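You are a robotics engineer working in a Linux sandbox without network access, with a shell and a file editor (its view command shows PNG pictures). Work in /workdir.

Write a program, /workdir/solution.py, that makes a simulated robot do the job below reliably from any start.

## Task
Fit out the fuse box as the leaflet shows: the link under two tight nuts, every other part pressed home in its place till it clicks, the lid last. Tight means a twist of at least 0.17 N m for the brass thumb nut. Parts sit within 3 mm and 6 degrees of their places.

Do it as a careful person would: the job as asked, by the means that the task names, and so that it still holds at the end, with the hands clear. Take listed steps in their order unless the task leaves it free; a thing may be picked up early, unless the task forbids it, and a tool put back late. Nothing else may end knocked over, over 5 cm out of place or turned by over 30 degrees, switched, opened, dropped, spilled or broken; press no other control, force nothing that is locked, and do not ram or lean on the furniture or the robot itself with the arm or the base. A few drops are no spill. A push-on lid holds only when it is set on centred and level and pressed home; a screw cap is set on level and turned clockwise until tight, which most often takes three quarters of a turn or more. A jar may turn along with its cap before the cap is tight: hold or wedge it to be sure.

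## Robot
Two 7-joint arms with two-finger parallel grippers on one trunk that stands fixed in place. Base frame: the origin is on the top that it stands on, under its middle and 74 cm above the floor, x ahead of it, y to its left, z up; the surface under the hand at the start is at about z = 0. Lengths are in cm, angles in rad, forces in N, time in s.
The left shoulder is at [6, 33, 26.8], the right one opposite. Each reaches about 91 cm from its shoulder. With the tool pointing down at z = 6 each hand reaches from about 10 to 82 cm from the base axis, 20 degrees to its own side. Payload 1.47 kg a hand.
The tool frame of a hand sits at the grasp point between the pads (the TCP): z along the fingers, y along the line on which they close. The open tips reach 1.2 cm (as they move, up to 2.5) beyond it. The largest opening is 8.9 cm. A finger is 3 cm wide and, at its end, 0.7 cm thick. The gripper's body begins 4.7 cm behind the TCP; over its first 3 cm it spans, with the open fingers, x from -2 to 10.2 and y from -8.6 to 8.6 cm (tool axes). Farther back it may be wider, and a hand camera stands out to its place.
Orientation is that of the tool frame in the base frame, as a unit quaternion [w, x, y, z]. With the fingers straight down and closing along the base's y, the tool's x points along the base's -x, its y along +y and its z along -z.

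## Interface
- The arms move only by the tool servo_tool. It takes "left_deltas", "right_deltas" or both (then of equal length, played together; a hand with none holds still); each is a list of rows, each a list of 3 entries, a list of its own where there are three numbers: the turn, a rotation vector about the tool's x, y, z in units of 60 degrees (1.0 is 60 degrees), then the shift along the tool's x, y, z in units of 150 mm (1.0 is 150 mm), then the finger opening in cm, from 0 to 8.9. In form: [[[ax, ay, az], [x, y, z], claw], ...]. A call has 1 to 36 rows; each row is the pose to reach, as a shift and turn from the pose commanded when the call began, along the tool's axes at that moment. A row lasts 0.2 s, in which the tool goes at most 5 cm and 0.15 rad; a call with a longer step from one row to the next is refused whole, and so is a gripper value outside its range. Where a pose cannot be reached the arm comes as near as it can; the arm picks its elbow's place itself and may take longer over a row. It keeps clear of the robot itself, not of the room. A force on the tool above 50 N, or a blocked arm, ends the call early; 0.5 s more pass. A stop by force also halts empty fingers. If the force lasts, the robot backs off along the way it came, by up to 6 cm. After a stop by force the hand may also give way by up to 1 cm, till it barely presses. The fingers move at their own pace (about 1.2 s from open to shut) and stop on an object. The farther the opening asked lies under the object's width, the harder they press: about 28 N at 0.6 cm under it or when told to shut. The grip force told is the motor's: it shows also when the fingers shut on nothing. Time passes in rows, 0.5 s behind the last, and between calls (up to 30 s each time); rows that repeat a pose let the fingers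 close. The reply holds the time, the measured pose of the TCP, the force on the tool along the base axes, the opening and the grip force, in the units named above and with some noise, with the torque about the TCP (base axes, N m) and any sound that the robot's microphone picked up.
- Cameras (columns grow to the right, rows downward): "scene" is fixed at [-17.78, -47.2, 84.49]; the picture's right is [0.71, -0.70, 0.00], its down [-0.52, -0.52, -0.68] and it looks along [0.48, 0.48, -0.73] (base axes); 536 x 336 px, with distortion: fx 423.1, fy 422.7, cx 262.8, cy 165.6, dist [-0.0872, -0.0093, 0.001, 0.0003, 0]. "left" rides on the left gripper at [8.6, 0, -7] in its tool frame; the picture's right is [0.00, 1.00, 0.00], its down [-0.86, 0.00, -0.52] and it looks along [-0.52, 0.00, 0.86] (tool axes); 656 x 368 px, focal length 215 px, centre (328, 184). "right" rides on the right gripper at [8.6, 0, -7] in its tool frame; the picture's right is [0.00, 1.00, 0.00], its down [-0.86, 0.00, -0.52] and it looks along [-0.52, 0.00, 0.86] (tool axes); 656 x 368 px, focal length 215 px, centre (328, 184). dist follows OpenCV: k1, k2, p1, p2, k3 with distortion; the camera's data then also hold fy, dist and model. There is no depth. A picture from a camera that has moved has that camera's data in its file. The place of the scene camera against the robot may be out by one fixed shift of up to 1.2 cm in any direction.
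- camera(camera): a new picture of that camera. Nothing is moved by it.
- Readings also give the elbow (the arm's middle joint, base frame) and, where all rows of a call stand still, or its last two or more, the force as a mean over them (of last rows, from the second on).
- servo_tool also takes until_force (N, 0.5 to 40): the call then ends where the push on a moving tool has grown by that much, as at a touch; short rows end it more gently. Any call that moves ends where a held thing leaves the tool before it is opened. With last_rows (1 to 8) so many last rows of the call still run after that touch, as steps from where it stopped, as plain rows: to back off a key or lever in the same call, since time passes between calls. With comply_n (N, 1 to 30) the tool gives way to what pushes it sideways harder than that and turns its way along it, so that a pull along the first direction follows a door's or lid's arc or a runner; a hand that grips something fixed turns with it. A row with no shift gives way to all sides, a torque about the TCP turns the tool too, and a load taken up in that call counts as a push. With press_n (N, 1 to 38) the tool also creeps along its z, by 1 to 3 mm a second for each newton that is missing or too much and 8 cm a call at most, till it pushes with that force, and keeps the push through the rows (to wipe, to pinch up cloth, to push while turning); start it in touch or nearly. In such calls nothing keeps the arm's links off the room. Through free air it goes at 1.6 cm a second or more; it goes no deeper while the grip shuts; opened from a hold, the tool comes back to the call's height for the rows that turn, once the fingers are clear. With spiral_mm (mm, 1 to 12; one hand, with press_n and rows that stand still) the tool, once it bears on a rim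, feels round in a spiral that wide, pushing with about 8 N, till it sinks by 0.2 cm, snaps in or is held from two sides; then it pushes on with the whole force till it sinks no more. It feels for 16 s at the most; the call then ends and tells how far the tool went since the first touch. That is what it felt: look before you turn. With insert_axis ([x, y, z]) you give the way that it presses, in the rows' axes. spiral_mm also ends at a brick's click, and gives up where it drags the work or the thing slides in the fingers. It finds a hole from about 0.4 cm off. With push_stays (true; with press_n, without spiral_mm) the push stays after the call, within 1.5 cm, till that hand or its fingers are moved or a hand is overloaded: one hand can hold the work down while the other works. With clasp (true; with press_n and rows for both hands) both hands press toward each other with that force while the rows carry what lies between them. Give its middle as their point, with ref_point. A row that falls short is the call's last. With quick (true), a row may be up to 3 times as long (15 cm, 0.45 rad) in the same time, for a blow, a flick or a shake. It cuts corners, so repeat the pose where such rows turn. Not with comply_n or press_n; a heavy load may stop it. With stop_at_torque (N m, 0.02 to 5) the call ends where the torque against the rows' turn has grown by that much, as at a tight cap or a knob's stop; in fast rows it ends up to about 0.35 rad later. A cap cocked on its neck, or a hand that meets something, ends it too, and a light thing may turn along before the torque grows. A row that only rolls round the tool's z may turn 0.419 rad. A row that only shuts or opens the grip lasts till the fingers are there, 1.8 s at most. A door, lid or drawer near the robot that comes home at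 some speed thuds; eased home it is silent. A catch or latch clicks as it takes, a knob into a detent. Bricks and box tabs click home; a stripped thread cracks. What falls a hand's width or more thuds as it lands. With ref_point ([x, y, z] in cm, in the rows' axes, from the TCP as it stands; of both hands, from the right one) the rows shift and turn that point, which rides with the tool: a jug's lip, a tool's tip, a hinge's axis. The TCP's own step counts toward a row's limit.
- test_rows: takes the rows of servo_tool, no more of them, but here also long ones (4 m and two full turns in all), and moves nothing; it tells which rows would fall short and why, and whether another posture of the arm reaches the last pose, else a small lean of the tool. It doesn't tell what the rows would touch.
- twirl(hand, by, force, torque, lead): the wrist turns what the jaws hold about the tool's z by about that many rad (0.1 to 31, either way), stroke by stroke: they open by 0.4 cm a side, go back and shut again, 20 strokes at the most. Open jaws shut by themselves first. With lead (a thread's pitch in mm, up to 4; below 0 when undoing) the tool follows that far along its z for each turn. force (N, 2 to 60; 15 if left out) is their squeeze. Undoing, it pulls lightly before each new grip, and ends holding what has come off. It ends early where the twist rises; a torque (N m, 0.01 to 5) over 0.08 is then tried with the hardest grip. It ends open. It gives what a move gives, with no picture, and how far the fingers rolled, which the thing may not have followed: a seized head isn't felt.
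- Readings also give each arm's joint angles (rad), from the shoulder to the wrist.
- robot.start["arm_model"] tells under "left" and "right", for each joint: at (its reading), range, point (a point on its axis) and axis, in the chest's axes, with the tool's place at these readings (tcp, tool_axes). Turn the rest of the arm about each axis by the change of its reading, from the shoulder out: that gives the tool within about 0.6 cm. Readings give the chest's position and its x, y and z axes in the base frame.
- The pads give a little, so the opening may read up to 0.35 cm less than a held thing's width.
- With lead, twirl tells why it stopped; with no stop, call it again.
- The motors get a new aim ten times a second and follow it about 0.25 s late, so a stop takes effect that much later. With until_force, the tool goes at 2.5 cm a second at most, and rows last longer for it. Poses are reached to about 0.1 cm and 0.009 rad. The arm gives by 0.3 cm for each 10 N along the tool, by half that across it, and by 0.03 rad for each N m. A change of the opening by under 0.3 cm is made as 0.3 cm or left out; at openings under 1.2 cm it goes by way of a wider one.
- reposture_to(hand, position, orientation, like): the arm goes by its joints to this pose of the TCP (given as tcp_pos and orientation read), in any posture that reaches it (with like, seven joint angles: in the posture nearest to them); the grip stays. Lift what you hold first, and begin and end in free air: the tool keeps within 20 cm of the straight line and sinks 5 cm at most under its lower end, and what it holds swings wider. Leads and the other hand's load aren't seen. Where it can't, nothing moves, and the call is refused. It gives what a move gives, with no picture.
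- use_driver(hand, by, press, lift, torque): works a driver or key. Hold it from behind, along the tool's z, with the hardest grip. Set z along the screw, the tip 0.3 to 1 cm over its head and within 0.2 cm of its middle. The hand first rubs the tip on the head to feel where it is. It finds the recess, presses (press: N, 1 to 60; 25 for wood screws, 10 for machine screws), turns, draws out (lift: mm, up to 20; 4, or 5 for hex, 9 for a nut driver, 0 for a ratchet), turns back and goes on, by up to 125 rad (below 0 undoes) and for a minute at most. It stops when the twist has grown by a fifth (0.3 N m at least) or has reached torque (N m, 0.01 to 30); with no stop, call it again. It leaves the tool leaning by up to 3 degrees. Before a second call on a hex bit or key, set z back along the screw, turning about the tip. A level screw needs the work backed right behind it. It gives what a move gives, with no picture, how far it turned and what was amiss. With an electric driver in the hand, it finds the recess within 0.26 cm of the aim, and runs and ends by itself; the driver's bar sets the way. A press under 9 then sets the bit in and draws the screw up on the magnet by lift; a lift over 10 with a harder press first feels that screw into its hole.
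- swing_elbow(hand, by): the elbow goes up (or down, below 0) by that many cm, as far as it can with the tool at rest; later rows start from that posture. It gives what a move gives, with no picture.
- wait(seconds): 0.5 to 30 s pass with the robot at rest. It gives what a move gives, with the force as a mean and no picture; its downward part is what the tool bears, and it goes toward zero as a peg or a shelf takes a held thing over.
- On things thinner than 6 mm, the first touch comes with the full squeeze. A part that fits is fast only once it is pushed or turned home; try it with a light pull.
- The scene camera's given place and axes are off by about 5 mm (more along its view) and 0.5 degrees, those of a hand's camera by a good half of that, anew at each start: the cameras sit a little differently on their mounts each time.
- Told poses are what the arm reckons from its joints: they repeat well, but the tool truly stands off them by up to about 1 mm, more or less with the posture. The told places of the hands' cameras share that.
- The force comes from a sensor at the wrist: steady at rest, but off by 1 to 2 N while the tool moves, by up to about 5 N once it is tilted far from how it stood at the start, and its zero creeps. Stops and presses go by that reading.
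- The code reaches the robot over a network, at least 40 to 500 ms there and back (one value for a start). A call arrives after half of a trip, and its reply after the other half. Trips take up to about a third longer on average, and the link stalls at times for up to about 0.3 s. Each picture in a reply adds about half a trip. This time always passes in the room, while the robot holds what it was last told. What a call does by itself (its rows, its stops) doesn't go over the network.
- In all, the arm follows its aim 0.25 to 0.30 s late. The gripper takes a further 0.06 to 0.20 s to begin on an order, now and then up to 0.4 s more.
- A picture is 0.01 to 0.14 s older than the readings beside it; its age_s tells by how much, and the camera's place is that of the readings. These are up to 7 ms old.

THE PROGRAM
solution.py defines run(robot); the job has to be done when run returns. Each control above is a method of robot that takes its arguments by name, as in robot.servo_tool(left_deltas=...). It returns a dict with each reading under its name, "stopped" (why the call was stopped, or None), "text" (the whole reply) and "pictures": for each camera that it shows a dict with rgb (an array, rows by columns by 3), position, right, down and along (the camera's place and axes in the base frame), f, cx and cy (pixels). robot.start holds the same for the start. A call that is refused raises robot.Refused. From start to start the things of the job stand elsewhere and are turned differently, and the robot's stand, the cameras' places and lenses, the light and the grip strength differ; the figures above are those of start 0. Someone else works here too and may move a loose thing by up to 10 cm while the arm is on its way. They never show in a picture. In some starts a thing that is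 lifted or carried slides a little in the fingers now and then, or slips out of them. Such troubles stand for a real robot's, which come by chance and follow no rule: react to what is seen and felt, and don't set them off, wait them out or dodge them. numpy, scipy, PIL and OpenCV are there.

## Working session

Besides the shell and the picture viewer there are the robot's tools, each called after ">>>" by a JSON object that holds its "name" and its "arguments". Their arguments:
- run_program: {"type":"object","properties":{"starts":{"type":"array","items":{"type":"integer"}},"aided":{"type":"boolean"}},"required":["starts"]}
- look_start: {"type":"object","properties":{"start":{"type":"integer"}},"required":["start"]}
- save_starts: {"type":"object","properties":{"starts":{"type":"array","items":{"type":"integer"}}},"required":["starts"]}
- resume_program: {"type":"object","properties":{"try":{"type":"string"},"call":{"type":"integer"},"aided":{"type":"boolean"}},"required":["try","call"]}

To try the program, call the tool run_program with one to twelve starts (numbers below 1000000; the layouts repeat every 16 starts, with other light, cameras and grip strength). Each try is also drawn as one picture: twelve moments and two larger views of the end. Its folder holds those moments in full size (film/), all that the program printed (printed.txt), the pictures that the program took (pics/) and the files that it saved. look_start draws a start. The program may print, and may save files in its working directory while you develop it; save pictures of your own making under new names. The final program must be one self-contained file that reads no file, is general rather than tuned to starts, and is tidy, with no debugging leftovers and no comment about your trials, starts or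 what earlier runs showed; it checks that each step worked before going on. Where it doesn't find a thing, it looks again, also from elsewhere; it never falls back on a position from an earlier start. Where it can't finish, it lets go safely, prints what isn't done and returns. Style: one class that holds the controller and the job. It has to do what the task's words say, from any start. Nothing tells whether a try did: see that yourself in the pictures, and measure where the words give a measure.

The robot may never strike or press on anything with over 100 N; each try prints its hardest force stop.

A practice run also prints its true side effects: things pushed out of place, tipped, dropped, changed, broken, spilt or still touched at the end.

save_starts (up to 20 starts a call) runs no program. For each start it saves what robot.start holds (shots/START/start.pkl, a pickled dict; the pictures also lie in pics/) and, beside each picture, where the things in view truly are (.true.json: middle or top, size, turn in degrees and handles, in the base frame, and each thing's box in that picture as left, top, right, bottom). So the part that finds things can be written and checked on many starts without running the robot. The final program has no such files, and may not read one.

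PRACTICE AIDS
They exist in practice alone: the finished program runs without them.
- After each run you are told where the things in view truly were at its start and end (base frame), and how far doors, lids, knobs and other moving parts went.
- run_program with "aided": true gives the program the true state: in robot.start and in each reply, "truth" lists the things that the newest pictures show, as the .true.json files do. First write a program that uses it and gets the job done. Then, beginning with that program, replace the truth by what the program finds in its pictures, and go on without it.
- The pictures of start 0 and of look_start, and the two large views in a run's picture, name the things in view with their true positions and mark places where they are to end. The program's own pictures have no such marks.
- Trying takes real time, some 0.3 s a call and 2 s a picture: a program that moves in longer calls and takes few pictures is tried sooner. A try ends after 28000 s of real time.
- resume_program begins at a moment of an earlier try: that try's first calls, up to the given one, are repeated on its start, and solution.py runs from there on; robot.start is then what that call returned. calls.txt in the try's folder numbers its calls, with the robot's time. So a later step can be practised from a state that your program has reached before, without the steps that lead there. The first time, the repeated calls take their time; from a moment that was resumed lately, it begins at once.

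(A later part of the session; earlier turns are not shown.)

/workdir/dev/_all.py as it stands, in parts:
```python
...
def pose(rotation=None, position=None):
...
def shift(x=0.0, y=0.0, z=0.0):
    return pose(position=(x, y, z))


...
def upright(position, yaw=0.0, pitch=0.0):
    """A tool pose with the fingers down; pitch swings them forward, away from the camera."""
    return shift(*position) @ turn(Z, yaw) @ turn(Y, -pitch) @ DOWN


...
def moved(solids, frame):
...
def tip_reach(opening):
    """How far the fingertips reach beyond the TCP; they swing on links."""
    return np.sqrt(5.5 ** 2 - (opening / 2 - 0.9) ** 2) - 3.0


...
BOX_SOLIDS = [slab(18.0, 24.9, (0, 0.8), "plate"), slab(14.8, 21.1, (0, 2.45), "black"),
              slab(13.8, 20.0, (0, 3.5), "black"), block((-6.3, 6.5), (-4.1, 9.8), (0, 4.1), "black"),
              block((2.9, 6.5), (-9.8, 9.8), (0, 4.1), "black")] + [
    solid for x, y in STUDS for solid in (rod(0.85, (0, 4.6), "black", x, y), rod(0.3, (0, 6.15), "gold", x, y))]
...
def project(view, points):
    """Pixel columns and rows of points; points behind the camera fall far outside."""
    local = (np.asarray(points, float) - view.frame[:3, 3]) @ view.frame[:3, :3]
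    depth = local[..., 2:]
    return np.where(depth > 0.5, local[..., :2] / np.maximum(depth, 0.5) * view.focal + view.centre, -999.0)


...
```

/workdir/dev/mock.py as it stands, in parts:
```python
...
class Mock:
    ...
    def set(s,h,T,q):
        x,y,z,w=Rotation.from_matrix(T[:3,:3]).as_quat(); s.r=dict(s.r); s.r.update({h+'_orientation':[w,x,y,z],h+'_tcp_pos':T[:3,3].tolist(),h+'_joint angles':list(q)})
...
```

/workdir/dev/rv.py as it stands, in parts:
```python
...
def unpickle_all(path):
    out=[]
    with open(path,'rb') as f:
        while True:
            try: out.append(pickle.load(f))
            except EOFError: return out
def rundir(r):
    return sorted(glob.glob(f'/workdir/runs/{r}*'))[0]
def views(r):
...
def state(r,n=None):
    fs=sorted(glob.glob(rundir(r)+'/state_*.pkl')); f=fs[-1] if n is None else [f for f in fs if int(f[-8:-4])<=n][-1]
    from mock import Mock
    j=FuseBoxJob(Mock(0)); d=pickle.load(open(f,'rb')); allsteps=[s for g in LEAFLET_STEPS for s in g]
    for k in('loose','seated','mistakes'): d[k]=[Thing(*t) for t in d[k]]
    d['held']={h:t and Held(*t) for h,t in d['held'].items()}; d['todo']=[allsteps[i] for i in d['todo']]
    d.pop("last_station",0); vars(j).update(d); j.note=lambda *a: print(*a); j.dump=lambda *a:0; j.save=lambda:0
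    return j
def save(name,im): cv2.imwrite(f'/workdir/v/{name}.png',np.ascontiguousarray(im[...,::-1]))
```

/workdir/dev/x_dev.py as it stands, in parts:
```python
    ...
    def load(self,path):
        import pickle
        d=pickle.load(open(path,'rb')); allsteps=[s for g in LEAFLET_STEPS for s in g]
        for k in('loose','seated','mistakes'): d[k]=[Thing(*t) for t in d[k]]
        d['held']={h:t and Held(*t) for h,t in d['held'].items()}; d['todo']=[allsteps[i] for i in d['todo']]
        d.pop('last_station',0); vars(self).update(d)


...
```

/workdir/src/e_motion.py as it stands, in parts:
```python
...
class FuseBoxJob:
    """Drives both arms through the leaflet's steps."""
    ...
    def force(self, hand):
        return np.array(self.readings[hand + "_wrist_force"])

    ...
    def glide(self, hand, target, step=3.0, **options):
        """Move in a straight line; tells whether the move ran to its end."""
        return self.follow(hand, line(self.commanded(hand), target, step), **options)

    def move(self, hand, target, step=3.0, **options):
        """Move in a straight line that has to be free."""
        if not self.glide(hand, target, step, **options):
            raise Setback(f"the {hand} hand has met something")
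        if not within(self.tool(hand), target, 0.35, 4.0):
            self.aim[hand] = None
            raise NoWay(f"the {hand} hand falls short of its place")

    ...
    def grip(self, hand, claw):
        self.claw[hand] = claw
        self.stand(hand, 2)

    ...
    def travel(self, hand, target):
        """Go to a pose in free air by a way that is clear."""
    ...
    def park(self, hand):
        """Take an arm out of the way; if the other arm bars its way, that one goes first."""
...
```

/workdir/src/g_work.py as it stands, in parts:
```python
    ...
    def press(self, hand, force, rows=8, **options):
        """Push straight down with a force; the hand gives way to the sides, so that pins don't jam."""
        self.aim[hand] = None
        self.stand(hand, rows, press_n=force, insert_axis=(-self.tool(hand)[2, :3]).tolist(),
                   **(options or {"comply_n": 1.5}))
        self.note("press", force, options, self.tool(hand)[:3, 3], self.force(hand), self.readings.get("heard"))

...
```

>>> {"name": "run_program", "arguments": {"starts": [118,121,119,122,123,124,125,126], "aided": true}}

```text
start 118: the program ran to its end; ended at 2401 s after 1199 calls; force stops 0; side effects: none; picture: runs/050_start118/film.png
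truly, at the start (base frame, cm): copper link middle [10.1, -3.7, 0.8], turned 25.0 degrees; brass thumb nut middle [31.6, -8.9, 0.8], turned 60.0 degrees; brass thumb nut middle [22.5, -3.8, 0.8], turned 157.0 degrees; brown relay middle [44.7, -32.9, 2.0], turned 0.0 degrees; white relay middle [20.6, -31.3, 1.4], turned 2.0 degrees; round flasher middle [16.1, -49.9, 1.4], turned -95.0 degrees; black relay middle [39.6, -50.1, 1.4], turned 77.0 degrees; purple relay middle [47.9, -23.1, 1.4], turned -180.0 degrees; red fuse middle [30.1, -40.5, 0.9], turned -90.0 degrees; yellow fuse middle [25.8, -16.4, 1.3], turned -180.0 degrees; green fuse middle [15.1, -43.1, 0.5], turned -80.0 degrees; blue fuse middle [20.2, -19.2, 0.5], turned 17.0 degrees; orange fuse middle [35.1, -39.4, 1.3], turned -90.0 degrees; green fuse middle [15.0, -28.2, 0.5], turned 51.0 degrees; orange fuse middle [52.0, -53.4, 0.5], turned 124.0 degrees; yellow fuse middle [40.0, -71.6, 0.5], turned -10.0 degrees
truly, at the end (base frame, cm): copper link middle [32.9, -34.3, 5.4], turned 90.0 degrees; brass thumb nut middle [35.4, -34.4, 5.6], turned 87.0 degrees; brass thumb nut middle [30.4, -34.4, 5.6], turned -143.0 degrees; brown relay middle [39.8, -19.0, 4.4], turned -90.0 degrees; white relay middle [39.7, -23.0, 4.4], turned -90.0 degrees; round flasher middle [39.7, -27.0, 4.5], turned 91.0 degrees; black relay middle [39.7, -31.0, 4.4], turned -90.0 degrees; purple relay middle [39.7, -35.0, 4.4], turned 90.0 degrees; red fuse middle [30.5, -27.8, 4.1], turned -90.0 degrees; yellow fuse middle [30.5, -25.4, 4.1], turned -90.0 degrees; green fuse middle [35.3, -23.0, 4.1], turned 90.0 degrees; blue fuse middle [30.4, -30.2, 4.1], turned 90.0 degrees; orange fuse middle [30.5,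 -20.6, 4.1], turned 90.0 degrees; green fuse middle [30.5, -18.2, 4.1], turned 90.0 degrees; orange fuse middle [35.3, -27.8, 4.1], turned -90.0 degrees; yellow fuse middle [35.3, -20.6, 4.1], turned -90.0 degrees
The nut has stopped a stroke at a twist of 0.22 N m.
Setback: the nut isn't between the pads of the right hand.
The nut has stopped a stroke at a twist of 0.22 N m.
All is fitted.

start 121: the program ran to its end; ended at 2456 s after 1168 calls; force stops 0; side effects: none; picture: runs/050_start121/film.png
truly, at the start (base frame, cm): copper link middle [27.4, 53.5, 0.8], turned 110.0 degrees; brass thumb nut middle [18.6, 29.7, 0.8], turned 28.0 degrees; brass thumb nut middle [16.7, 19.8, 0.8], turned 75.0 degrees; brown relay middle [39.2, -20.6, 1.4], turned 93.0 degrees; white relay middle [53.9, -19.3, 1.4], turned -65.0 degrees; round flasher middle [46.7, 2.5, 1.4], turned 52.0 degrees; black relay middle [48.1, 17.2, 1.4], turned 81.0 degrees; purple relay middle [42.4, -5.8, 1.8], turned -90.0 degrees; red fuse middle [35.4, -4.1, 1.3], turned -100.0 degrees; yellow fuse middle [36.9, -9.5, 0.5], turned 136.0 degrees; green fuse middle [31.4, -8.2, 0.5], turned 95.0 degrees; blue fuse middle [56.7, -27.0, 0.5], turned 50.0 degrees; orange fuse middle [8.2, -12.0, 0.5], turned 96.0 degrees; green fuse middle [17.9, 0.6, 0.5], turned 70.0 degrees; orange fuse middle [24.9, -33.6, 0.5], turned 118.0 degrees; yellow fuse middle [40.2, -36.4, 0.5], turned 84.0 degrees
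truly, at the end (base frame, cm): copper link middle [32.9, 0.7, 5.4], turned -90.0 degrees; brass thumb nut middle [30.4, 0.6, 5.6], turned 166.0 degrees; brass thumb nut middle [35.4, 0.6, 5.6], turned -156.0 degrees; brown relay middle [39.8, 16.0, 4.4], turned 90.0 degrees; white relay middle [39.8, 12.0, 4.4], turned 90.0 degrees; round flasher middle [39.7, 8.0, 4.5], turned -89.0 degrees; black relay middle [39.8, 4.0, 4.4], turned -90.0 degrees; purple relay middle [39.8, 0.0, 4.4], turned -90.0 degrees; red fuse middle [30.5, 7.2, 4.1], turned -90.0 degrees; yellow fuse middle [30.5, 9.6, 4.1], turned -90.0 degrees; green fuse middle [30.5, 16.8, 4.1], turned -90.0 degrees; blue fuse middle [35.3, 9.6, 4.1], turned -90.0 degrees; orange fuse middle [30.5, 14.4, 4.1], turned 90.0 degrees; green fuse middle [35.3, 12.0, 4.1], turned -90.0 degrees; orange fuse middle [35.3, 7.2, 4.1], turned 90.0 degrees; yellow fuse middle [35.3, 14.4, 4.1], turned -90.0 degrees
The nut has stopped a stroke at a twist of 0.22 N m.
The nut has stopped a stroke at a twist of 0.22 N m.
All is fitted.

start 119: the program ran to its end; ended at 2612 s after 1107 calls; force stops 0; side effects: none; picture: runs/050_start119/film.png
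truly, at the start (base frame, cm): copper link middle [23.8, 11.5, 0.8], turned 169.0 degrees; brass thumb nut middle [14.1, 56.4, 0.8], turned -7.0 degrees; brass thumb nut middle [8.2, 47.3, 0.8], turned -143.0 degrees; white relay middle [48.8, 20.8, 1.4], turned 133.0 degrees; round flasher middle [54.0, -2.3, 1.4], turned 8.0 degrees; black relay middle [29.0, 9.3, 1.8], turned -92.0 degrees; purple relay middle [40.2, -12.5, 1.4], turned 93.0 degrees; red fuse middle [27.2, -18.0, 0.5], turned 169.0 degrees; green fuse middle [63.9, -11.8, 0.5], turned -52.0 degrees; blue fuse middle [35.7, 10.3, 1.3], turned -76.0 degrees; orange fuse middle [39.8, -21.3, 0.5], turned 40.0 degrees; yellow fuse middle [38.3, -2.1, 0.5], turned -23.0 degrees; red fuse middle [31.2, 6.1, 0.5], turned 179.0 degrees; blue fuse middle [31.1, -24.6, 0.5], turned -39.0 degrees; fuse puller middle [28.4, -11.0, 2.7], turned -90.0 degrees; fuse box lid middle [34.5, 50.9, 3.4], turned 180.0 degrees
truly, at the end (base frame, cm): copper link middle [32.9, 15.6, 5.4], turned -90.0 degrees; brass thumb nut middle [35.4, 15.6, 5.6], turned 51.0 degrees; brass thumb nut middle [30.4, 15.6, 5.6], turned -1.0 degrees; brown relay middle [39.7, 31.0, 4.4], turned 90.0 degrees; white relay middle [39.8, 27.0, 4.4], turned -90.0 degrees; round flasher middle [39.7, 23.0, 4.5], turned 90.0 degrees; black relay middle [39.7, 19.0, 4.4], turned -90.0 degrees; purple relay middle [39.7, 15.0, 4.4], turned 90.0 degrees; red fuse middle [35.3, 31.8, 4.1], turned -90.0 degrees; yellow fuse middle [30.5, 24.6, 4.1], turned -90.0 degrees; green fuse middle [35.3, 27.0, 4.1], turned -90.0 degrees; blue fuse middle [30.5, 19.8, 4.1], turned 90.0 degrees; orange fuse middle [35.3, 22.2, 4.1], turned -90.0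 degrees; green fuse middle [30.5, 31.8, 4.1], turned 90.0 degrees; orange fuse middle [30.5, 29.4, 4.1], turned 90.0 degrees; yellow fuse middle [35.3, 29.4, 4.1], turned -90.0 degrees
Setback: the nut has left the left hand.
The nut has stopped a stroke at a twist of 0.22 N m.
The nut has stopped a stroke at a twist of 0.22 N m.
All is fitted.

start 122: the program ran to its end; ended at 2140 s after 1028 calls; force stops 0; side effects: none; picture: runs/050_start122/film.png
truly, at the start (base frame, cm): copper link middle [19.5, 24.8, 0.8], turned 60.0 degrees; brass thumb nut middle [46.2, 26.1, 0.8], turned 113.0 degrees; brown relay middle [26.1, -28.7, 1.4], turned 84.0 degrees; white relay middle [58.0, -21.6, 1.4], turned 156.0 degrees; round flasher middle [43.9, -24.7, 2.7], turned -90.0 degrees; black relay middle [12.0, -1.9, 1.4], turned -44.0 degrees; purple relay middle [48.8, -32.6, 1.4], turned 138.0 degrees; red fuse middle [33.2, 0.0, 1.1], turned -90.0 degrees; yellow fuse middle [50.7, -12.2, 0.5], turned 160.0 degrees; green fuse middle [40.6, -33.1, 0.5], turned 53.0 degrees; blue fuse middle [50.2, -21.5, 0.5], turned -84.0 degrees; orange fuse middle [14.7, -20.9, 0.5], turned 51.0 degrees; green fuse middle [18.7, -12.5, 0.5], turned -114.0 degrees; orange fuse middle [50.3, 2.0, 0.5], turned -112.0 degrees; yellow fuse middle [31.4, -27.2, 0.5], turned -174.0 degrees; red fuse middle [38.2, -22.4, 0.5], turned 40.0 degrees
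truly, at the end (base frame, cm): copper link middle [32.9, 5.7, 5.4], turned 90.0 degrees; brass thumb nut middle [30.4, 5.6, 5.6], turned -128.0 degrees; brass thumb nut middle [35.4, 5.6, 5.6], turned -106.0 degrees; brown relay middle [39.8, 21.0, 4.4], turned -90.0 degrees; white relay middle [39.8, 17.0, 4.4], turned 90.0 degrees; round flasher middle [39.7, 13.0, 4.5], turned 90.0 degrees; black relay middle [39.7, 9.0, 4.4], turned -90.0 degrees; purple relay middle [39.8, 5.0, 4.4], turned 90.0 degrees; red fuse middle [30.5, 12.2, 4.1], turned -90.0 degrees; yellow fuse middle [35.3, 19.4, 4.1], turned -90.0 degrees; green fuse middle [35.3, 17.0, 4.1], turned -90.0 degrees; blue fuse middle [35.3, 14.6, 4.1], turned -90.0 degrees; orange fuse middle [30.4, 19.4, 4.1], turned -90.0 degrees; green fuse middle [30.6, 21.8, 4.1], turned 90.0 degrees; orange fuse middle [35.3, 12.2, 4.1], turned 90.0 degrees; yellow fuse middle [30.5, 14.6, 4.1], turned 90.0 degrees
The nut has stopped a stroke at a twist of 0.22 N m.
The nut has stopped a stroke at a twist of 0.22 N m.
Setback: the blue fuse isn't between the pads of the right hand.
All is fitted.

start 123: the program ran to its end; ended at 2714 s after 1309 calls; force stops 0; side effects: none; picture: runs/050_start123/film.png
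truly, at the start (base frame, cm): copper link middle [26.0, 16.0, 0.8], turned 62.0 degrees; brass thumb nut middle [8.9, 23.9, 0.8], turned 76.0 degrees; brass thumb nut middle [19.4, 37.3, 0.8], turned -61.0 degrees; brown relay middle [48.0, -16.3, 1.4], turned -158.0 degrees; white relay middle [25.9, -17.7, 1.4], turned -99.0 degrees; round flasher middle [43.4, -50.2, 1.4], turned 71.0 degrees; black relay middle [17.7, -28.5, 1.4], turned 59.0 degrees; purple relay middle [19.5, -10.4, 1.4], turned -52.0 degrees; red fuse middle [16.7, -21.5, 0.5], turned -53.0 degrees; yellow fuse middle [13.1, -8.4, 0.5], turned 150.0 degrees; green fuse middle [16.3, 5.1, 0.5], turned 112.0 degrees; blue fuse middle [51.5, -34.6, 0.5], turned -6.0 degrees; orange fuse middle [10.4, -20.8, 0.5], turned 116.0 degrees; green fuse middle [33.1, -16.7, 0.5], turned -90.0 degrees; orange fuse middle [38.5, -18.5, 0.5], turned -61.0 degrees; yellow fuse middle [44.9, -0.4, 1.0], turned 0.0 degrees
truly, at the end (base frame, cm): copper link middle [33.0, -9.4, 5.4], turned 90.0 degrees; brass thumb nut middle [35.4, -9.4, 5.6], turned 32.0 degrees; brass thumb nut middle [30.4, -9.4, 5.6], turned -156.0 degrees; brown relay middle [39.8, 6.0, 4.4], turned -90.0 degrees; white relay middle [39.8, 2.0, 4.4], turned 90.0 degrees; round flasher middle [39.7, -2.0, 4.5], turned -89.0 degrees; black relay middle [39.7, -6.1, 4.4], turned 90.0 degrees; purple relay middle [39.7, -10.0, 4.4], turned -90.0 degrees; red fuse middle [35.3, 6.8, 4.1], turned -90.0 degrees; yellow fuse middle [35.3, 4.4, 4.1], turned -90.0 degrees; green fuse middle [30.5, 6.8, 4.1], turned -90.0 degrees; blue fuse middle [35.3, -0.4, 4.1], turned -90.0 degrees; orange fuse middle [35.3, -2.8, 4.1], turned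 -90.0 degrees; green fuse middle [35.3, 2.0, 4.1], turned -90.0 degrees; orange fuse middle [30.5, 4.4, 4.1], turned 90.0 degrees; yellow fuse middle [30.5, -0.4, 4.1], turned 90.0 degrees
Setback: the nut has left the left hand.
The nut has stopped a stroke at a twist of 0.22 N m.
The nut has stopped a stroke at a twist of 0.22 N m.
Setback: the right hand has met something.
Setback: the right hand has met something.
Setback: the left hand has met something.
Setback: the right hand has met something.
Setback: the left hand has met something.
Setback: the blue fuse has left the right hand.
All is fitted.

start 124: the program ran to its end; ended at 2323 s after 1171 calls; force stops 0; side effects: none; picture: runs/050_start124/film.png
truly, at the start (base frame, cm): copper link middle [16.8, 11.4, 0.8], turned -2.0 degrees; brass thumb nut middle [33.1, 38.7, 0.8], turned 14.0 degrees; brass thumb nut middle [26.1, 47.2, 0.8], turned 57.0 degrees; brown relay middle [59.0, -25.0, 1.4], turned -138.0 degrees; white relay middle [52.8, -17.3, 1.4], turned 138.0 degrees; round flasher middle [36.5, -4.2, 1.4], turned 40.0 degrees; black relay middle [47.7, 0.8, 1.4], turned 88.0 degrees; purple relay middle [35.5, -28.4, 1.4], turned 91.0 degrees; red fuse middle [15.1, -14.4, 0.5], turned -147.0 degrees; yellow fuse middle [15.3, -6.1, 0.5], turned -140.0 degrees; green fuse middle [31.5, -1.9, 0.5], turned 42.0 degrees; blue fuse middle [48.5, -31.2, 0.5], turned -70.0 degrees; orange fuse middle [12.3, 1.7, 0.5], turned 132.0 degrees; green fuse middle [38.0, -20.4, 0.5], turned -60.0 degrees; yellow fuse middle [15.0, 19.0, 0.5], turned 80.0 degrees; red fuse middle [20.8, -19.1, 0.5], turned -102.0 degrees
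truly, at the end (base frame, cm): copper link middle [33.0, 5.7, 5.4], turned 90.0 degrees; brass thumb nut middle [35.4, 5.6, 5.6], turned 95.0 degrees; brass thumb nut middle [30.4, 5.6, 5.6], turned 124.0 degrees; brown relay middle [39.7, 21.0, 4.4], turned 90.0 degrees; white relay middle [39.7, 17.0, 4.4], turned 90.0 degrees; round flasher middle [39.7, 13.0, 4.5], turned -92.0 degrees; black relay middle [39.8, 9.0, 4.4], turned -90.0 degrees; purple relay middle [39.8, 5.0, 4.4], turned 90.0 degrees; red fuse middle [30.5, 12.2, 4.1], turned -90.0 degrees; green fuse middle [30.5, 21.8, 4.1], turned -90.0 degrees; blue fuse middle [35.3, 14.6, 4.1], turned -90.0 degrees; orange fuse middle [35.4, 12.2, 4.1], turned 90.0 degrees; orange fuse middle [30.5, 19.4, 4.1], turned -90.0 degrees; yellow fuse middle [30.5, 14.6, 4.1], turned -90.0 degrees; red fuse middle [35.3, 21.8, 4.1], turned 90.0 degrees; blue fuse middle [30.5, 9.8, 4.1], turned -90.0 degrees
The nut has stopped a stroke at a twist of 0.22 N m.
The nut has stopped a stroke at a twist of 0.22 N m.
Setback: the red fuse isn't between the pads of the left hand.
All is fitted.

start 125: the program ran to its end; ended at 2172 s after 1052 calls; force stops 0; side effects: none; picture: runs/050_start125/film.png
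truly, at the start (base frame, cm): copper link middle [19.4, 11.6, 0.8], turned 109.0 degrees; brass thumb nut middle [21.4, 17.9, 0.8], turned -158.0 degrees; brass thumb nut middle [38.5, 25.2, 0.8], turned 128.0 degrees; brown relay middle [45.4, 5.2, 1.8], turned 34.0 degrees; white relay middle [47.8, -5.4, 1.4], turned -85.0 degrees; round flasher middle [31.1, -32.5, 1.4], turned 115.0 degrees; black relay middle [45.1, 12.7, 1.8], turned 0.0 degrees; purple relay middle [10.8, -15.4, 1.4], turned 168.0 degrees; red fuse middle [17.5, 1.0, 0.5], turned -128.0 degrees; yellow fuse middle [20.1, -9.2, 0.5], turned 122.0 degrees; green fuse middle [60.9, -22.6, 0.5], turned -172.0 degrees; blue fuse middle [53.7, -32.3, 0.5], turned 45.0 degrees; orange fuse middle [11.9, -9.3, 0.5], turned -177.0 degrees; green fuse middle [22.2, -33.6, 0.5], turned -25.0 degrees; orange fuse middle [35.9, -38.8, 0.5], turned 98.0 degrees; yellow fuse middle [24.2, -17.7, 0.5], turned 158.0 degrees
truly, at the end (base frame, cm): copper link middle [32.9, 0.6, 5.4], turned -89.0 degrees; brass thumb nut middle [30.4, 0.6, 5.6], turned -153.0 degrees; brass thumb nut middle [35.4, 0.6, 5.6], turned -140.0 degrees; brown relay middle [39.8, 16.0, 4.4], turned -90.0 degrees; white relay middle [39.7, 12.0, 4.4], turned 90.0 degrees; round flasher middle [39.7, 8.0, 4.5], turned 88.0 degrees; black relay middle [39.8, 4.0, 4.4], turned -90.0 degrees; purple relay middle [39.7, 0.0, 4.4], turned -90.0 degrees; red fuse middle [30.5, 7.2, 4.1], turned 90.0 degrees; yellow fuse middle [35.3, 14.4, 4.1], turned -90.0 degrees; green fuse middle [30.5, 16.8, 4.1], turned 90.0 degrees; blue fuse middle [35.3, 9.6, 4.1], turned -90.0 degrees; orange fuse middle [30.5, 14.4, 4.1], turned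 -90.0 degrees; green fuse middle [35.3, 12.0, 4.1], turned 90.0 degrees; orange fuse middle [35.3, 7.2, 4.1], turned -90.0 degrees; yellow fuse middle [30.5, 9.6, 4.1], turned 90.0 degrees
Setback: the nut isn't where it was seen.
The nut has stopped a stroke at a twist of 0.22 N m.
The nut has stopped a stroke at a twist of 0.22 N m.
All is fitted.

start 126: the program ran to its end; ended at 2646 s after 1137 calls; force stops 0; side effects: none; picture: runs/050_start126/film.png
truly, at the start (base frame, cm): brass thumb nut middle [48.2, 20.6, 0.8], turned 4.0 degrees; brass thumb nut middle [19.9, 16.8, 0.8], turned -56.0 degrees; brown relay middle [46.6, 7.4, 1.4], turned 73.0 degrees; white relay middle [14.7, -22.9, 1.4], turned -18.0 degrees; round flasher middle [40.1, -7.8, 1.4], turned -21.0 degrees; black relay middle [54.4, -15.4, 1.4], turned 155.0 degrees; purple relay middle [15.4, -13.6, 1.4], turned -11.0 degrees; red fuse middle [20.0, -6.3, 0.5], turned -159.0 degrees; yellow fuse middle [25.4, -1.6, 0.5], turned 93.0 degrees; green fuse middle [50.9, -6.1, 0.5], turned -136.0 degrees; blue fuse middle [26.1, 9.5, 1.3], turned -177.0 degrees; orange fuse middle [31.1, -29.2, 0.5], turned -133.0 degrees; green fuse middle [29.5, -2.9, 0.5], turned -32.0 degrees; orange fuse middle [20.8, -28.4, 0.5], turned -43.0 degrees; yellow fuse middle [15.4, 9.1, 0.5], turned 144.0 degrees; red fuse middle [41.9, -33.9, 0.5], turned 150.0 degrees
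truly, at the end (base frame, cm): copper link middle [32.9, 5.7, 5.4], turned 90.0 degrees; brass thumb nut middle [35.4, 5.6, 5.6], turned -162.0 degrees; brass thumb nut middle [30.4, 5.6, 5.6], turned 136.0 degrees; brown relay middle [39.8, 21.0, 4.4], turned -90.0 degrees; white relay middle [39.8, 17.0, 4.4], turned 90.0 degrees; round flasher middle [39.7, 13.0, 4.5], turned 90.0 degrees; black relay middle [39.8, 9.0, 4.4], turned 90.0 degrees; purple relay middle [39.8, 5.0, 4.4], turned -90.0 degrees; red fuse middle [30.5, 12.2, 4.1], turned -90.0 degrees; yellow fuse middle [30.5, 14.6, 4.1], turned 90.0 degrees; green fuse middle [35.3, 17.0, 4.1], turned -90.0 degrees; blue fuse middle [30.5, 9.8, 4.1], turned -90.0 degrees; orange fuse middle [35.3, 12.2, 4.1], turned 90.0 degrees; green fuse middle [30.5, 21.8, 4.1], turned 90.0 degrees; orange fuse middle [30.5, 19.4, 4.1], turned 90.0 degrees; yellow fuse middle [35.3, 19.4, 4.1], turned 90.0 degrees
The nut has stopped a stroke at a twist of 0.22 N m.
The nut has stopped a stroke at a twist of 0.22 N m.
Setback: the right hand has met something.
All is fitted.
```

```bash
cd /workdir; ./sb 050 | grep -v "^==" | head -0; W=100 ./sb 050; n=$(grep -m1 "met something" runs/050_start123/log.txt | sed 's/\[\([0-9]*\).*/\1/'); W=170 ./lg 050 123 $((n-12)) $((n+95)) | grep -v " held \| gate\| pressed"
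```

```text
== runs/050_start118 [1187 t2379
[181] the nut isn't between the pads of the right hand
[1000] drag yellow fuse [ 25.83 -16.42 1.13] right [-3.89 3.89 0. ] [ 0. 0. -1.]
== runs/050_start119 [1099 t2588
[100] the nut has left the left hand
== runs/050_start121 [1159 t2437
[991] drag red fuse [35.36 -4.12 1.27] right [-0. -2.5 0. ] [ 0. 0. -1.]
== runs/050_start122 [1020 t2120
[613] the blue fuse isn't between the pads of the right hand
== runs/050_start123 [1296 t2691
[88] the nut has left the left hand
[795] the right hand has met something
[807] the right hand has met something
[820] the left hand has met something
[990] drag orange fuse [ 38.53 -18.46 0.43] right [-1.73 1. 0. ] [ 0. 0. -1.]
[1013] the right hand has met something
[1028] the left hand has met something
[1229] the blue fuse has left the right hand
== runs/050_start124 [1160 t2303
[608] drag green fuse [ 37.98 -20.34 0.43] right [-0. -6. 0.] [ 0. 0. -1.]
[1029] the red fuse isn't between the pads of the left hand
== runs/050_start125 [1043 t2154
[90] the nut isn't where it was seen
== runs/050_start126 [1129 t2625
[359] drag flasher [40.11 -7.76 1.42] right [-1.45 0.39 0. ] [ 0. 0. -1.]
[417] the right hand has met something
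[793 t1782] review orange fuse orange fuse 0.27 0.25 [ 38.52 -18.5 0.43] [0. 1. 0.]
[793 t1782] grasp orange fuse right move 8.62 4.04 [ 38.7 -18.84 2.6 ] [ 0. 0. -1.]
[795 t1787] SETBACK the right hand has met something
[804 t1800] review orange fuse orange fuse 0.31 0.36 [ 38.52 -18.46 0.43] [-0. 1. -0.]
[804 t1800] grasp orange fuse right move 11.12 4.04 [ 38.7 -18.8 2.6] [-0. -0. -1.]
[807 t1806] SETBACK the right hand has met something
[818 t1828] review orange fuse orange fuse 0.25 0.27 [ 38.5 -18.47 0.43] [0. 1. 0.]
[818 t1828] grasp orange fuse left move 13.36 4.04 [ 38.68 -18.8 2.6 ] [ 0. 0. -1.]
[820 t1833] SETBACK the left hand has met something
[832 t1852] review orange fuse orange fuse 0.23 0.21 [ 10.33 -20.73 0.43] [ 0. 1. -0.]
[832 t1852] grasp orange fuse right move 13.86 4.04 [ 10.59 -21.25 2.99] [ 0.18 -0.36 -0.91]
[842 t1869] aside orange fuse [19.73 -7.97 0.46] [ 0.41 0. -0.91] [0.03 0.26]
[852 t1891] review orange fuse orange fuse 0.38 0.30 [18.14 -7.96 0.43] [ 0. 1. -0.]
[852 t1891] grasp orange fuse right pass 1.63 4.04 [17.26 -7.96 2.6 ] [ 0. -0. -1.]
```

```bash
cd /workdir && W=170 ./lg 050 123 975 1075 | grep -v " held \| gate\| pressed"; W=170 ./lg 050 126 405 440;  cat > /tmp/c.py <<'E'
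from rv import *
C={c[0]:c for c in unpickle_all(rundir('050_start123')+'/calls.pkl')}
for n in (794,795,806,807,819,820,1012,1013,1027,1028):
    c=C[n]; h='left' if 'left_deltas' in c[2] else 'right'
    print(n,c[1],h,c[2].get('until_force'),c[3][h+'_tcp_pos'],c[3][h+'_wrist_force'],c[3][h+'_gripper_width'],str(c[3]['stopped'])[:50])
j=state('050_start123',793)
for r in j.racks: print(r.pose.round(2))
V=[v for v in views('050_start123')]
print(len(V))
E
./py /tmp/c.py; ls runs/050_start123/pics | awk -F_ '$1>820 && $1<900' | grep png | tr '\n' ' '
```

```text
[982 t2125] aside red fuse [17.99 -9.63 0.44] [ 0. 0. -1.] [0.01 1.77]
[990 t2142] review orange fuse orange fuse 0.30 0.24 [ 38.53 -18.46 0.43] [-0. 1. 0.]
[990 t2142] drag orange fuse [ 38.53 -18.46 0.43] right [-1.73 1. 0. ] [ 0. 0. -1.]
[996 t2159] dragged [-1.5 1. 0.04] [ 1.6 -0.8 5.2] None
[1003 t2170] spotted [('orange fuse', [37.0, -17.5, 0.4], np.float64(0.28))] missing 0
[1010 t2183] review orange fuse orange fuse 0.30 0.32 [ 36.97 -17.51 0.43] [-0. 1. -0.]
[1010 t2183] grasp orange fuse right pass 5.77 3.44 [ 37.52 -18.5 2.6 ] [-0. -0. -1.]
[1013 t2189] SETBACK the right hand has met something
[1025 t2210] review orange fuse orange fuse 0.24 0.26 [ 36.96 -17.48 0.43] [0. 1. 0.]
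[1025 t2210] grasp orange fuse left pass 8.19 3.44 [ 37.51 -18.47 2.6 ] [ 0. 0. -1.]
[1028 t2216] SETBACK the left hand has met something
[1041 t2236] review orange fuse orange fuse 0.31 0.33 [ 36.98 -17.52 0.43] [0. 1. 0.]
[1041 t2236] grasp orange fuse right move 9.90 4.04 [ 36.83 -17.25 2.99] [-0.2 0.35 -0.91]
[1051 t2257] aside orange fuse [19.27 5.24 0.43] [ 0.29 0.29 -0.91] [0. 0.1]
[1063 t2277] review orange fuse orange fuse 0.31 0.27 [17.94 4.08 0.43] [ 0. 1. -0.]
[1063 t2277] grasp orange fuse left pass 1.71 4.04 [17.31 3.46 2.6 ] [ 0. -0. -1.]
[406 t1176] aside flasher [ 21.97 -12.94 1.41] [ 0. 0. -1.] [0.01 0. ]
[414 t1189] review flasher flasher 0.22 0.21 [ 23.11 -10.85 1.24] [0.73 0.69 0.03]
[414 t1189] grasp flasher right pass 3.52 3.44 [ 23.11 -10.11 3.35] [ 0. 0. -1.]
[417 t1199] SETBACK the right hand has met something
[429 t1226] review flasher flasher 0.20 0.19 [ 22.92 -10.82 1.42] [ 0.73 0.69 -0. ]
[432 t1237] review flasher flasher 0.21 0.22 [ 22.91 -10.83 1.42] [0.73 0.68 0. ]
[432 t1237] grasp flasher left move 9.69 5.17 [ 23.41 -10.84 2.8 ] [ 0. 0. -1.]
794 servo_tool right 12 [38.69, -18.81, 5.79] [-0.2, 0.5, -0.8] 4.07 None
795 servo_tool right 7 [38.74, -18.73, 3.42] [0.3, 0.7, 0.5] 4.07 stopped in row 7 (right hand): the force on the to
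806 servo_tool right 12 [38.63, -18.75, 5.76] [-0.2, 0.5, -0.6] 4.07 None
807 servo_tool right 7 [38.77, -18.71, 3.42] [-0.2, 0.4, 0.4] 4.07 stopped in row 7 (right hand): the force on the to
819 servo_tool left 12 [38.67, -18.9, 5.82] [0.4, -0.9, -0.3] 4.0 None
820 servo_tool left 7 [38.67, -18.86, 3.4] [0.2, -0.5, 0.6] 4.0 stopped in row 7 (left hand): the force on the too
1012 servo_tool right 12 [37.49, -18.45, 5.78] [0.3, -0.1, -0.3] 3.4 None
1013 servo_tool right 7 [37.57, -18.39, 4.23] [0.1, 0.3, 0.6] 3.4 stopped in row 6 (right hand): the force on the to
1027 servo_tool left 12 [37.57, -18.46, 5.79] [0.6, -1.0, 0.1] 3.4 None
1028 servo_tool left 7 [37.65, -18.58, 4.22] [1.2, -1.4, 0.8] 3.4 stopped in row 6 (left hand): the force on the too
[[ -1.     0.     0.    30.93]
 [  0.     1.    -0.   -29.05]
 [ -0.     0.    -1.     1.7 ]
 [  0.     0.     0.     1.  ]]
[[ -1.     0.     0.    43.9 ]
 [  0.     1.    -0.   -30.55]
 [ -0.     0.    -1.     1.7 ]
 [  0.     0.     0.     1.  ]]
127
822_left.png 823_right.png 835_right.png 836_left.png 850_right.png 853_right.png 861_right.png 864_right.png 876_left.png 879_left.png 890_right.png 893_right.png 
```

```bash
cd /workdir && cat > /tmp/c.py <<'E'
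from rv import *
j=state('050_start123',793)
V=views('050_start123')
ims=[]
for v in [v for v in V if v.n in (790,791,792,793,1007,1008,1009,1010)][:4]:
    im=cv2.resize(v.rgb,None,fx=3,fy=3,interpolation=cv2.INTER_CUBIC)
    for s in j.fixtures[:5]+j.fixtures[10:12]:
        n=len(s.corners)//2; p=(project(v,s.corners)+0.5)*3-0.5
        if p.min()<-2000: continue
        for ring in (p[:n],p[n:]): cv2.polylines(im,[np.round(ring*4).astype(np.int32)],True,(255,0,0),1,cv2.LINE_AA,2)
    c=((project(v,np.array([38.,-19,0.5]))+.5)*3).astype(int)
    im=cv2.copyMakeBorder(im,300,300,300,300,cv2.BORDER_CONSTANT)
    ims.append(im[c[1]+50:c[1]+550,c[0]:c[0]+600]); print(v.n,v.hand)
save('a',np.hstack(ims[:2]))
E
./py /tmp/c.py
```

```text
790 right
793 right
```

View /workdir/v/a.png

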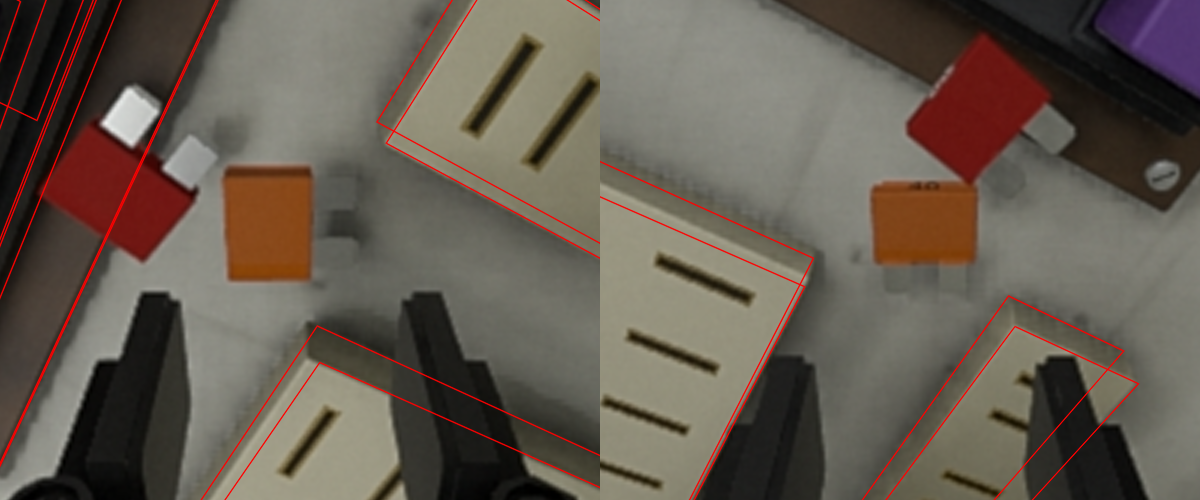

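```bash
cd /workdir && python3 - <<'E'
import re
def L(r):
    rows=[l.split() for l in open(f'runs/{r}/calls.txt')]
    out=[];t=0
    for a in rows:
        out.append((int(a[0]),float(a[1])-t,a[3][:3]));t=float(a[1])
    return out
for r in ('050_start118','047_start118','050_start121','047_start121'):
    c=L(r)
    # runs of servo calls after a camera, followed by three search pictures
    s=''.join(x[2][0] for x in c)
    for m in re.finditer(r'c[rs]{0,6}s{5,7}(?:[rs]{1,3}c){3}',s):
        seg=c[m.start():m.end()]
        if max(x[1] for x in seg if x[2]=='ser')>4.5 and m.start()>300: print(r,seg[0][0],' '.join(f'{x[2][0]}{x[1]:.1f}' for x in seg))
E
ls runs/047_start118/film; W=170 ./lg 050 118 998 1010; W=170 ./lg 050 121 990 1000
```

```text
050_start118 1000 c0.1 s2.5 s1.1 r5.0 s1.0 s2.9 s3.4 s1.7 s7.4 s1.0 r1.5 c0.0 r2.0 c0.1 r2.2 c0.0
050_start121 991 c0.1 s2.8 s1.2 r4.5 s1.1 s3.0 s2.8 s1.8 s4.9 s1.1 r1.4 c0.2 r4.1 r2.2 r2.0 c0.1 r2.2 c0.1
00_0s.png
01_49s.png
02_98s.png
03_195s.png
04_360s.png
05_501s.png
06_838s.png
07_1092s.png
08_1347s.png
09_1663s.png
10_1942s.png
11_2353s.png
[1000 t2050] review yellow fuse yellow fuse 0.24 0.24 [ 25.83 -16.42 1.13] [-0.39 0.89 0.21]
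[1000 t2050] drag yellow fuse [ 25.83 -16.42 1.13] right [-3.89 3.89 0. ] [ 0. 0. -1.]
[1008 t2075] dragged [-3.78 3.97 -1.27] [ 1.5 -1. 5.1] None
[991 t2124] review red fuse red fuse 0.47 0.42 [35.36 -4.12 1.27] [ 0. 1. -0.]
[991 t2124] drag red fuse [35.36 -4.12 1.27] right [-0. -2.5 0. ] [ 0. 0. -1.]
[999 t2146] dragged [-0.03 -2.48 -0.25] [-0.9 -0.8 2.5] None
```

```bash
cd /workdir && cat > /tmp/c.py <<'E'
import json,glob,numpy as np
def L(r):
    rows=[l.split() for l in open(f'/workdir/runs/{r}/calls.txt')]
    out=[];t=0
    for a in rows:
        out.append((int(a[0]),float(a[1])-t,a[3][:3]));t=float(a[1])
    return out
for r,lo,hi in (('047_start118',940,1010),('047_start121',970,1020)):
    print(r,' '.join((f'[{x[0]}]' if x[0]%10==0 else '')+f'{x[2][0]}{x[1]:.1f}' for x in L(r) if lo<=x[0]<=hi))
E
python3 /tmp/c.py
cat > /tmp/f.py <<'E'
import glob,pickle,numpy as np
def unp(path):
    out=[]
    with open(path,'rb') as f:
        while True:
            try: out.append(pickle.load(f))
            except Exception: return out
rows=[]
for d in sorted(glob.glob('/workdir/runs/050*')+glob.glob('/workdir/runs/044*')):
    for c in unp(d+'/calls.pkl'):
        if c[1]=='camera': continue
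        for h in('left','right'):
            f=np.linalg.norm(c[3][h+'_wrist_force'])
            if f>31: rows.append((round(f,1),d[-12:],c[0],c[1],{k:v for k,v in c[2].items() if 'deltas' not in k and 'axis' not in k},c[3].get('heard')))
rows.sort(key=lambda r:-r[0]); print(len(rows))
for r in rows[:12]: print(r)
E
./py /tmp/f.py
```

```text
047_start118 [940]s1.0 c0.1 s1.1 r4.6 s1.0 c0.1 s2.0 r2.9 s2.2 r3.0 [950]r2.8 s1.0 s3.8 s3.5 s1.6 s2.7 s1.0 s0.9 r2.0 r2.5 [960]r3.6 c0.1 r1.4 c0.1 r2.0 c0.1 s2.3 r7.0 s2.1 c0.0 [970]s1.4 r6.0 s0.9 c0.0 s2.0 s2.1 s2.0 s1.6 s1.6 r1.5 [980]s1.2 s1.9 s1.4 s1.6 s1.7 s1.6 c0.1 r2.9 c0.0 s2.0 [990]s2.1 s2.2 s1.5 s2.4 r3.6 s1.2 s1.7 r2.5 r1.8 c0.0 [1000]c0.1 s2.5 s1.8 s1.7 s1.4 s1.6 r2.0 r2.0 s1.1 r2.7 [1010]s1.2
047_start121 [970]s1.4 c0.1 c0.2 s1.5 s2.4 s1.9 s2.3 s1.9 s1.5 s1.3 [980]s1.6 r3.0 r6.7 s1.3 c0.2 s1.3 r4.7 s1.1 c0.1 s2.7 [990]s2.0 r4.5 s1.1 s3.0 s2.8 s1.7 s2.6 s1.1 s1.1 r2.5 [1000]c0.1 r3.0 r2.1 r2.1 c0.1 r1.6 c0.1 r3.3 r2.3 s1.9 [1010]r2.8 r2.8 s1.5 c0.1 s2.2 r3.6 s1.1 c0.1 s1.8 s2.2 [1020]s2.1
5
(np.float64(37.1), '044_start111', 515, 'servo_tool', {'press_n': 36, 'comply_n': 1.5}, 'snap')
(np.float64(35.7), '044_start104', 494, 'servo_tool', {'press_n': 36, 'comply_n': 1.5}, 'snap')
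(np.float64(35.6), '044_start102', 719, 'servo_tool', {'press_n': 36, 'comply_n': 1.5}, 'snap')
(np.float64(35.6), '044_start109', 871, 'servo_tool', {'press_n': 36, 'comply_n': 1.5}, 'snap')
(np.float64(31.4), '044_start109', 531, 'servo_tool', {'press_n': 28, 'comply_n': 1.5}, 'snap')
```

```bash
cd /workdir && python3 - <<'E'
import json,glob
s=set()
for f in glob.glob('shots/0/pics/*.true.json'):
    d=json.load(open(f))
    for t in (d if isinstance(d,list) else d.get('things',d.get('truth',[]))): s.add((t['name'],tuple(t.get('centre',t.get('middle',t.get('top'))))))
print([x for x in sorted(s) if 12<x[1][0]<32 and -15<x[1][1]<20])
E
cat dev/mock.py | head -30
```

```text
[('green fuse', (20.5, -5.8, 0.5)), ('orange fuse', (17.8, 6.5, 0.5)), ('yellow fuse', (13.6, -3.4, 0.5)), ('yellow fuse', (15.6, -12.3, 0.5))]
from lib import *
class Mock:
    """kinematics only"""
    class Refused(Exception): pass
    def __init__(s,n):
        s.start=pickle.load(open(f'/workdir/shots/{n}/start.pkl','rb')); s.r=dict(s.start); s.r['stopped']=None
        s.ch={h:arm_chain(s.start['arm_model'][h],np.array(s.start['chest position'])) for h in HANDS}; s.log=[]
    def T(s,h):
        w,x,y,z=s.r[h+'_orientation']; return pose(Rotation.from_quat([x,y,z,w]).as_matrix(),s.r[h+'_tcp_pos'])
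    def set(s,h,T,q):
        x,y,z,w=Rotation.from_matrix(T[:3,:3]).as_quat(); s.r=dict(s.r); s.r.update({h+'_orientation':[w,x,y,z],h+'_tcp_pos':T[:3,3].tolist(),h+'_joint angles':list(q)})
    def reposture_to(s,hand,position,orientation,like):
        w,x,y,z=orientation; s.set(hand,pose(Rotation.from_quat([x,y,z,w]).as_matrix(),position),like); s.log.append('swing'); return s.r
    def servo_tool(s,**k):
        for h in HANDS:
            if h+'_deltas' in k:
                T0=s.T(h); q=np.array(s.r[h+'_joint angles']); c=s.ch[h]
                for a,b,cl in k[h+'_deltas']:
                    T=T0@nudge([*np.array(b)*15,*np.array(a)*np.radians(60)]); q,e=converge(c,T,q,0.08)
                if e>5e-3: print('MOCK short',h,e)
                s.set(h,T,q); s.r[h+'_gripper_width']=cl
        s.log.append('glide'); return s.r
def truth(n):
    T={}
    for f in glob.glob(f'/workdir/shots/{n}/pics/*.true.json'):
        d=json.load(open(f)); d=d if isinstance(d,list) else d.get('things',d)
        for t in d: T[(t['name'],tuple(t['centre']))]=t
    return list(T.values())
Mock.swing_elbow=lambda s,hand,by: s.r
```

```bash
cd /workdir && cat > dev/x_drag.py <<'E'


def run(robot):
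    j = FuseBoxJob(robot)
    j.note = lambda *a: 0
    j.fixtures = moved(BOX_SOLIDS, shift(35, 2.97))
    j.park("right")
    hand = "left"
    j.grip(hand, 0.0)
    for options in ({"until_force": 15}, {}):
        tool = upright((22.5, 0.5, tip_reach(0.0)), 180)
        j.travel(hand, shift(z=7) @ tool)
        j.move(hand, shift(z=1.2) @ tool, 2.0, until_force=8)
        j.glide(hand, shift(z=-0.8) @ tool, 0.1, until_force=3)
        j.press(hand, 5, 5, comply_n=9)
        t = j.readings["time"]
        j.glide(hand, shift(4.0 if options else 1.5, 0, 0) @ j.tool(hand), 0.12, press_n=5, comply_n=12, insert_axis=[0, 0, 1], **options)
        print(options, j.readings["time"] - t, j.tool(hand)[:3, 3], j.force(hand), j.readings["stopped"])
        j.aim[hand] = None
        j.glide(hand, shift(-1, 0, 5) @ j.tool(hand))
E
./mk dev/x_drag.py
```

```text
2329 solution.py
```

>>> {"name": "run_program", "arguments": {"starts": [0], "aided": true}}

```text
start 0: the program ran to its end; ended at 46 s after 15 calls; force stops 0; side effects: none; picture: runs/051_start0/film.png
truly, at the start (base frame, cm): copper link middle [18.3, 30.5, 0.8], turned -32.0 degrees; brass thumb nut middle [29.8, 21.4, 0.8], turned -161.0 degrees; brass thumb nut middle [26.3, 45.8, 0.8], turned -143.0 degrees; brown relay middle [36.9, -38.3, 1.4], turned -52.0 degrees; white relay middle [49.0, -8.0, 1.4], turned -95.0 degrees; round flasher middle [18.2, -20.5, 1.4], turned -172.0 degrees; black relay middle [53.7, -25.0, 1.4], turned -124.0 degrees; purple relay middle [51.0, 4.8, 1.4], turned -80.0 degrees; red fuse middle [37.5, -31.3, 0.5], turned 98.0 degrees; yellow fuse middle [15.6, -12.3, 0.5], turned -18.0 degrees; green fuse middle [20.5, -5.8, 0.5], turned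 -5.0 degrees; blue fuse middle [49.7, -15.7, 0.5], turned 91.0 degrees; orange fuse middle [17.8, 6.5, 0.5], turned -134.0 degrees; green fuse middle [44.9, 1.6, 1.0], turned 0.0 degrees; yellow fuse middle [13.6, -3.4, 0.5], turned -142.0 degrees; red fuse middle [62.9, -24.5, 0.5], turned -133.0 degrees
truly, at the end (base frame, cm): copper link middle [18.3, 30.5, 0.8], turned -32.0 degrees; brass thumb nut middle [29.8, 21.4, 0.8], turned -161.0 degrees; brass thumb nut middle [26.3, 45.8, 0.8], turned -143.0 degrees; brown relay middle [36.9, -38.3, 1.4], turned -52.0 degrees; white relay middle [49.0, -8.0, 1.4], turned -95.0 degrees; black relay middle [53.7, -25.0, 1.4], turned -124.0 degrees; purple relay middle [51.0, 4.8, 1.4], turned -80.0 degrees; red fuse middle [37.5, -31.3, 0.5], turned 98.0 degrees; yellow fuse middle [15.6, -12.3, 0.5], turned -18.0 degrees; green fuse middle [20.5, -5.8, 0.5], turned -5.0 degrees; blue fuse middle [49.7, -15.7, 0.5], turned 91.0 degrees; orange fuse middle [17.8, 6.5, 0.5], turned -134.0 degrees; green fuse middle [44.9, 1.6, 1.0], turned 0.0 degrees; orange fuse middle [19.8, -42.1, 0.5], turned 125.0 degrees; yellow fuse middle [13.6, -3.4, 0.5], turned -142.0 degrees; blue fuse middle [39.0, -17.9, 0.5], turned 39.0 degrees
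{'until_force': 15} 5.699999999999999 [24.41  0.53  2.45] [-1.5 -0.3  1.2] stopped in row 23 (left hand): the force on the tool changed by as much as was asked; the commanded pose now lies on the row's line, as far along as the tool got
{} 3.700000000000003 [23.98  0.46  2.44] [-2.   0.4  3.8] None
```

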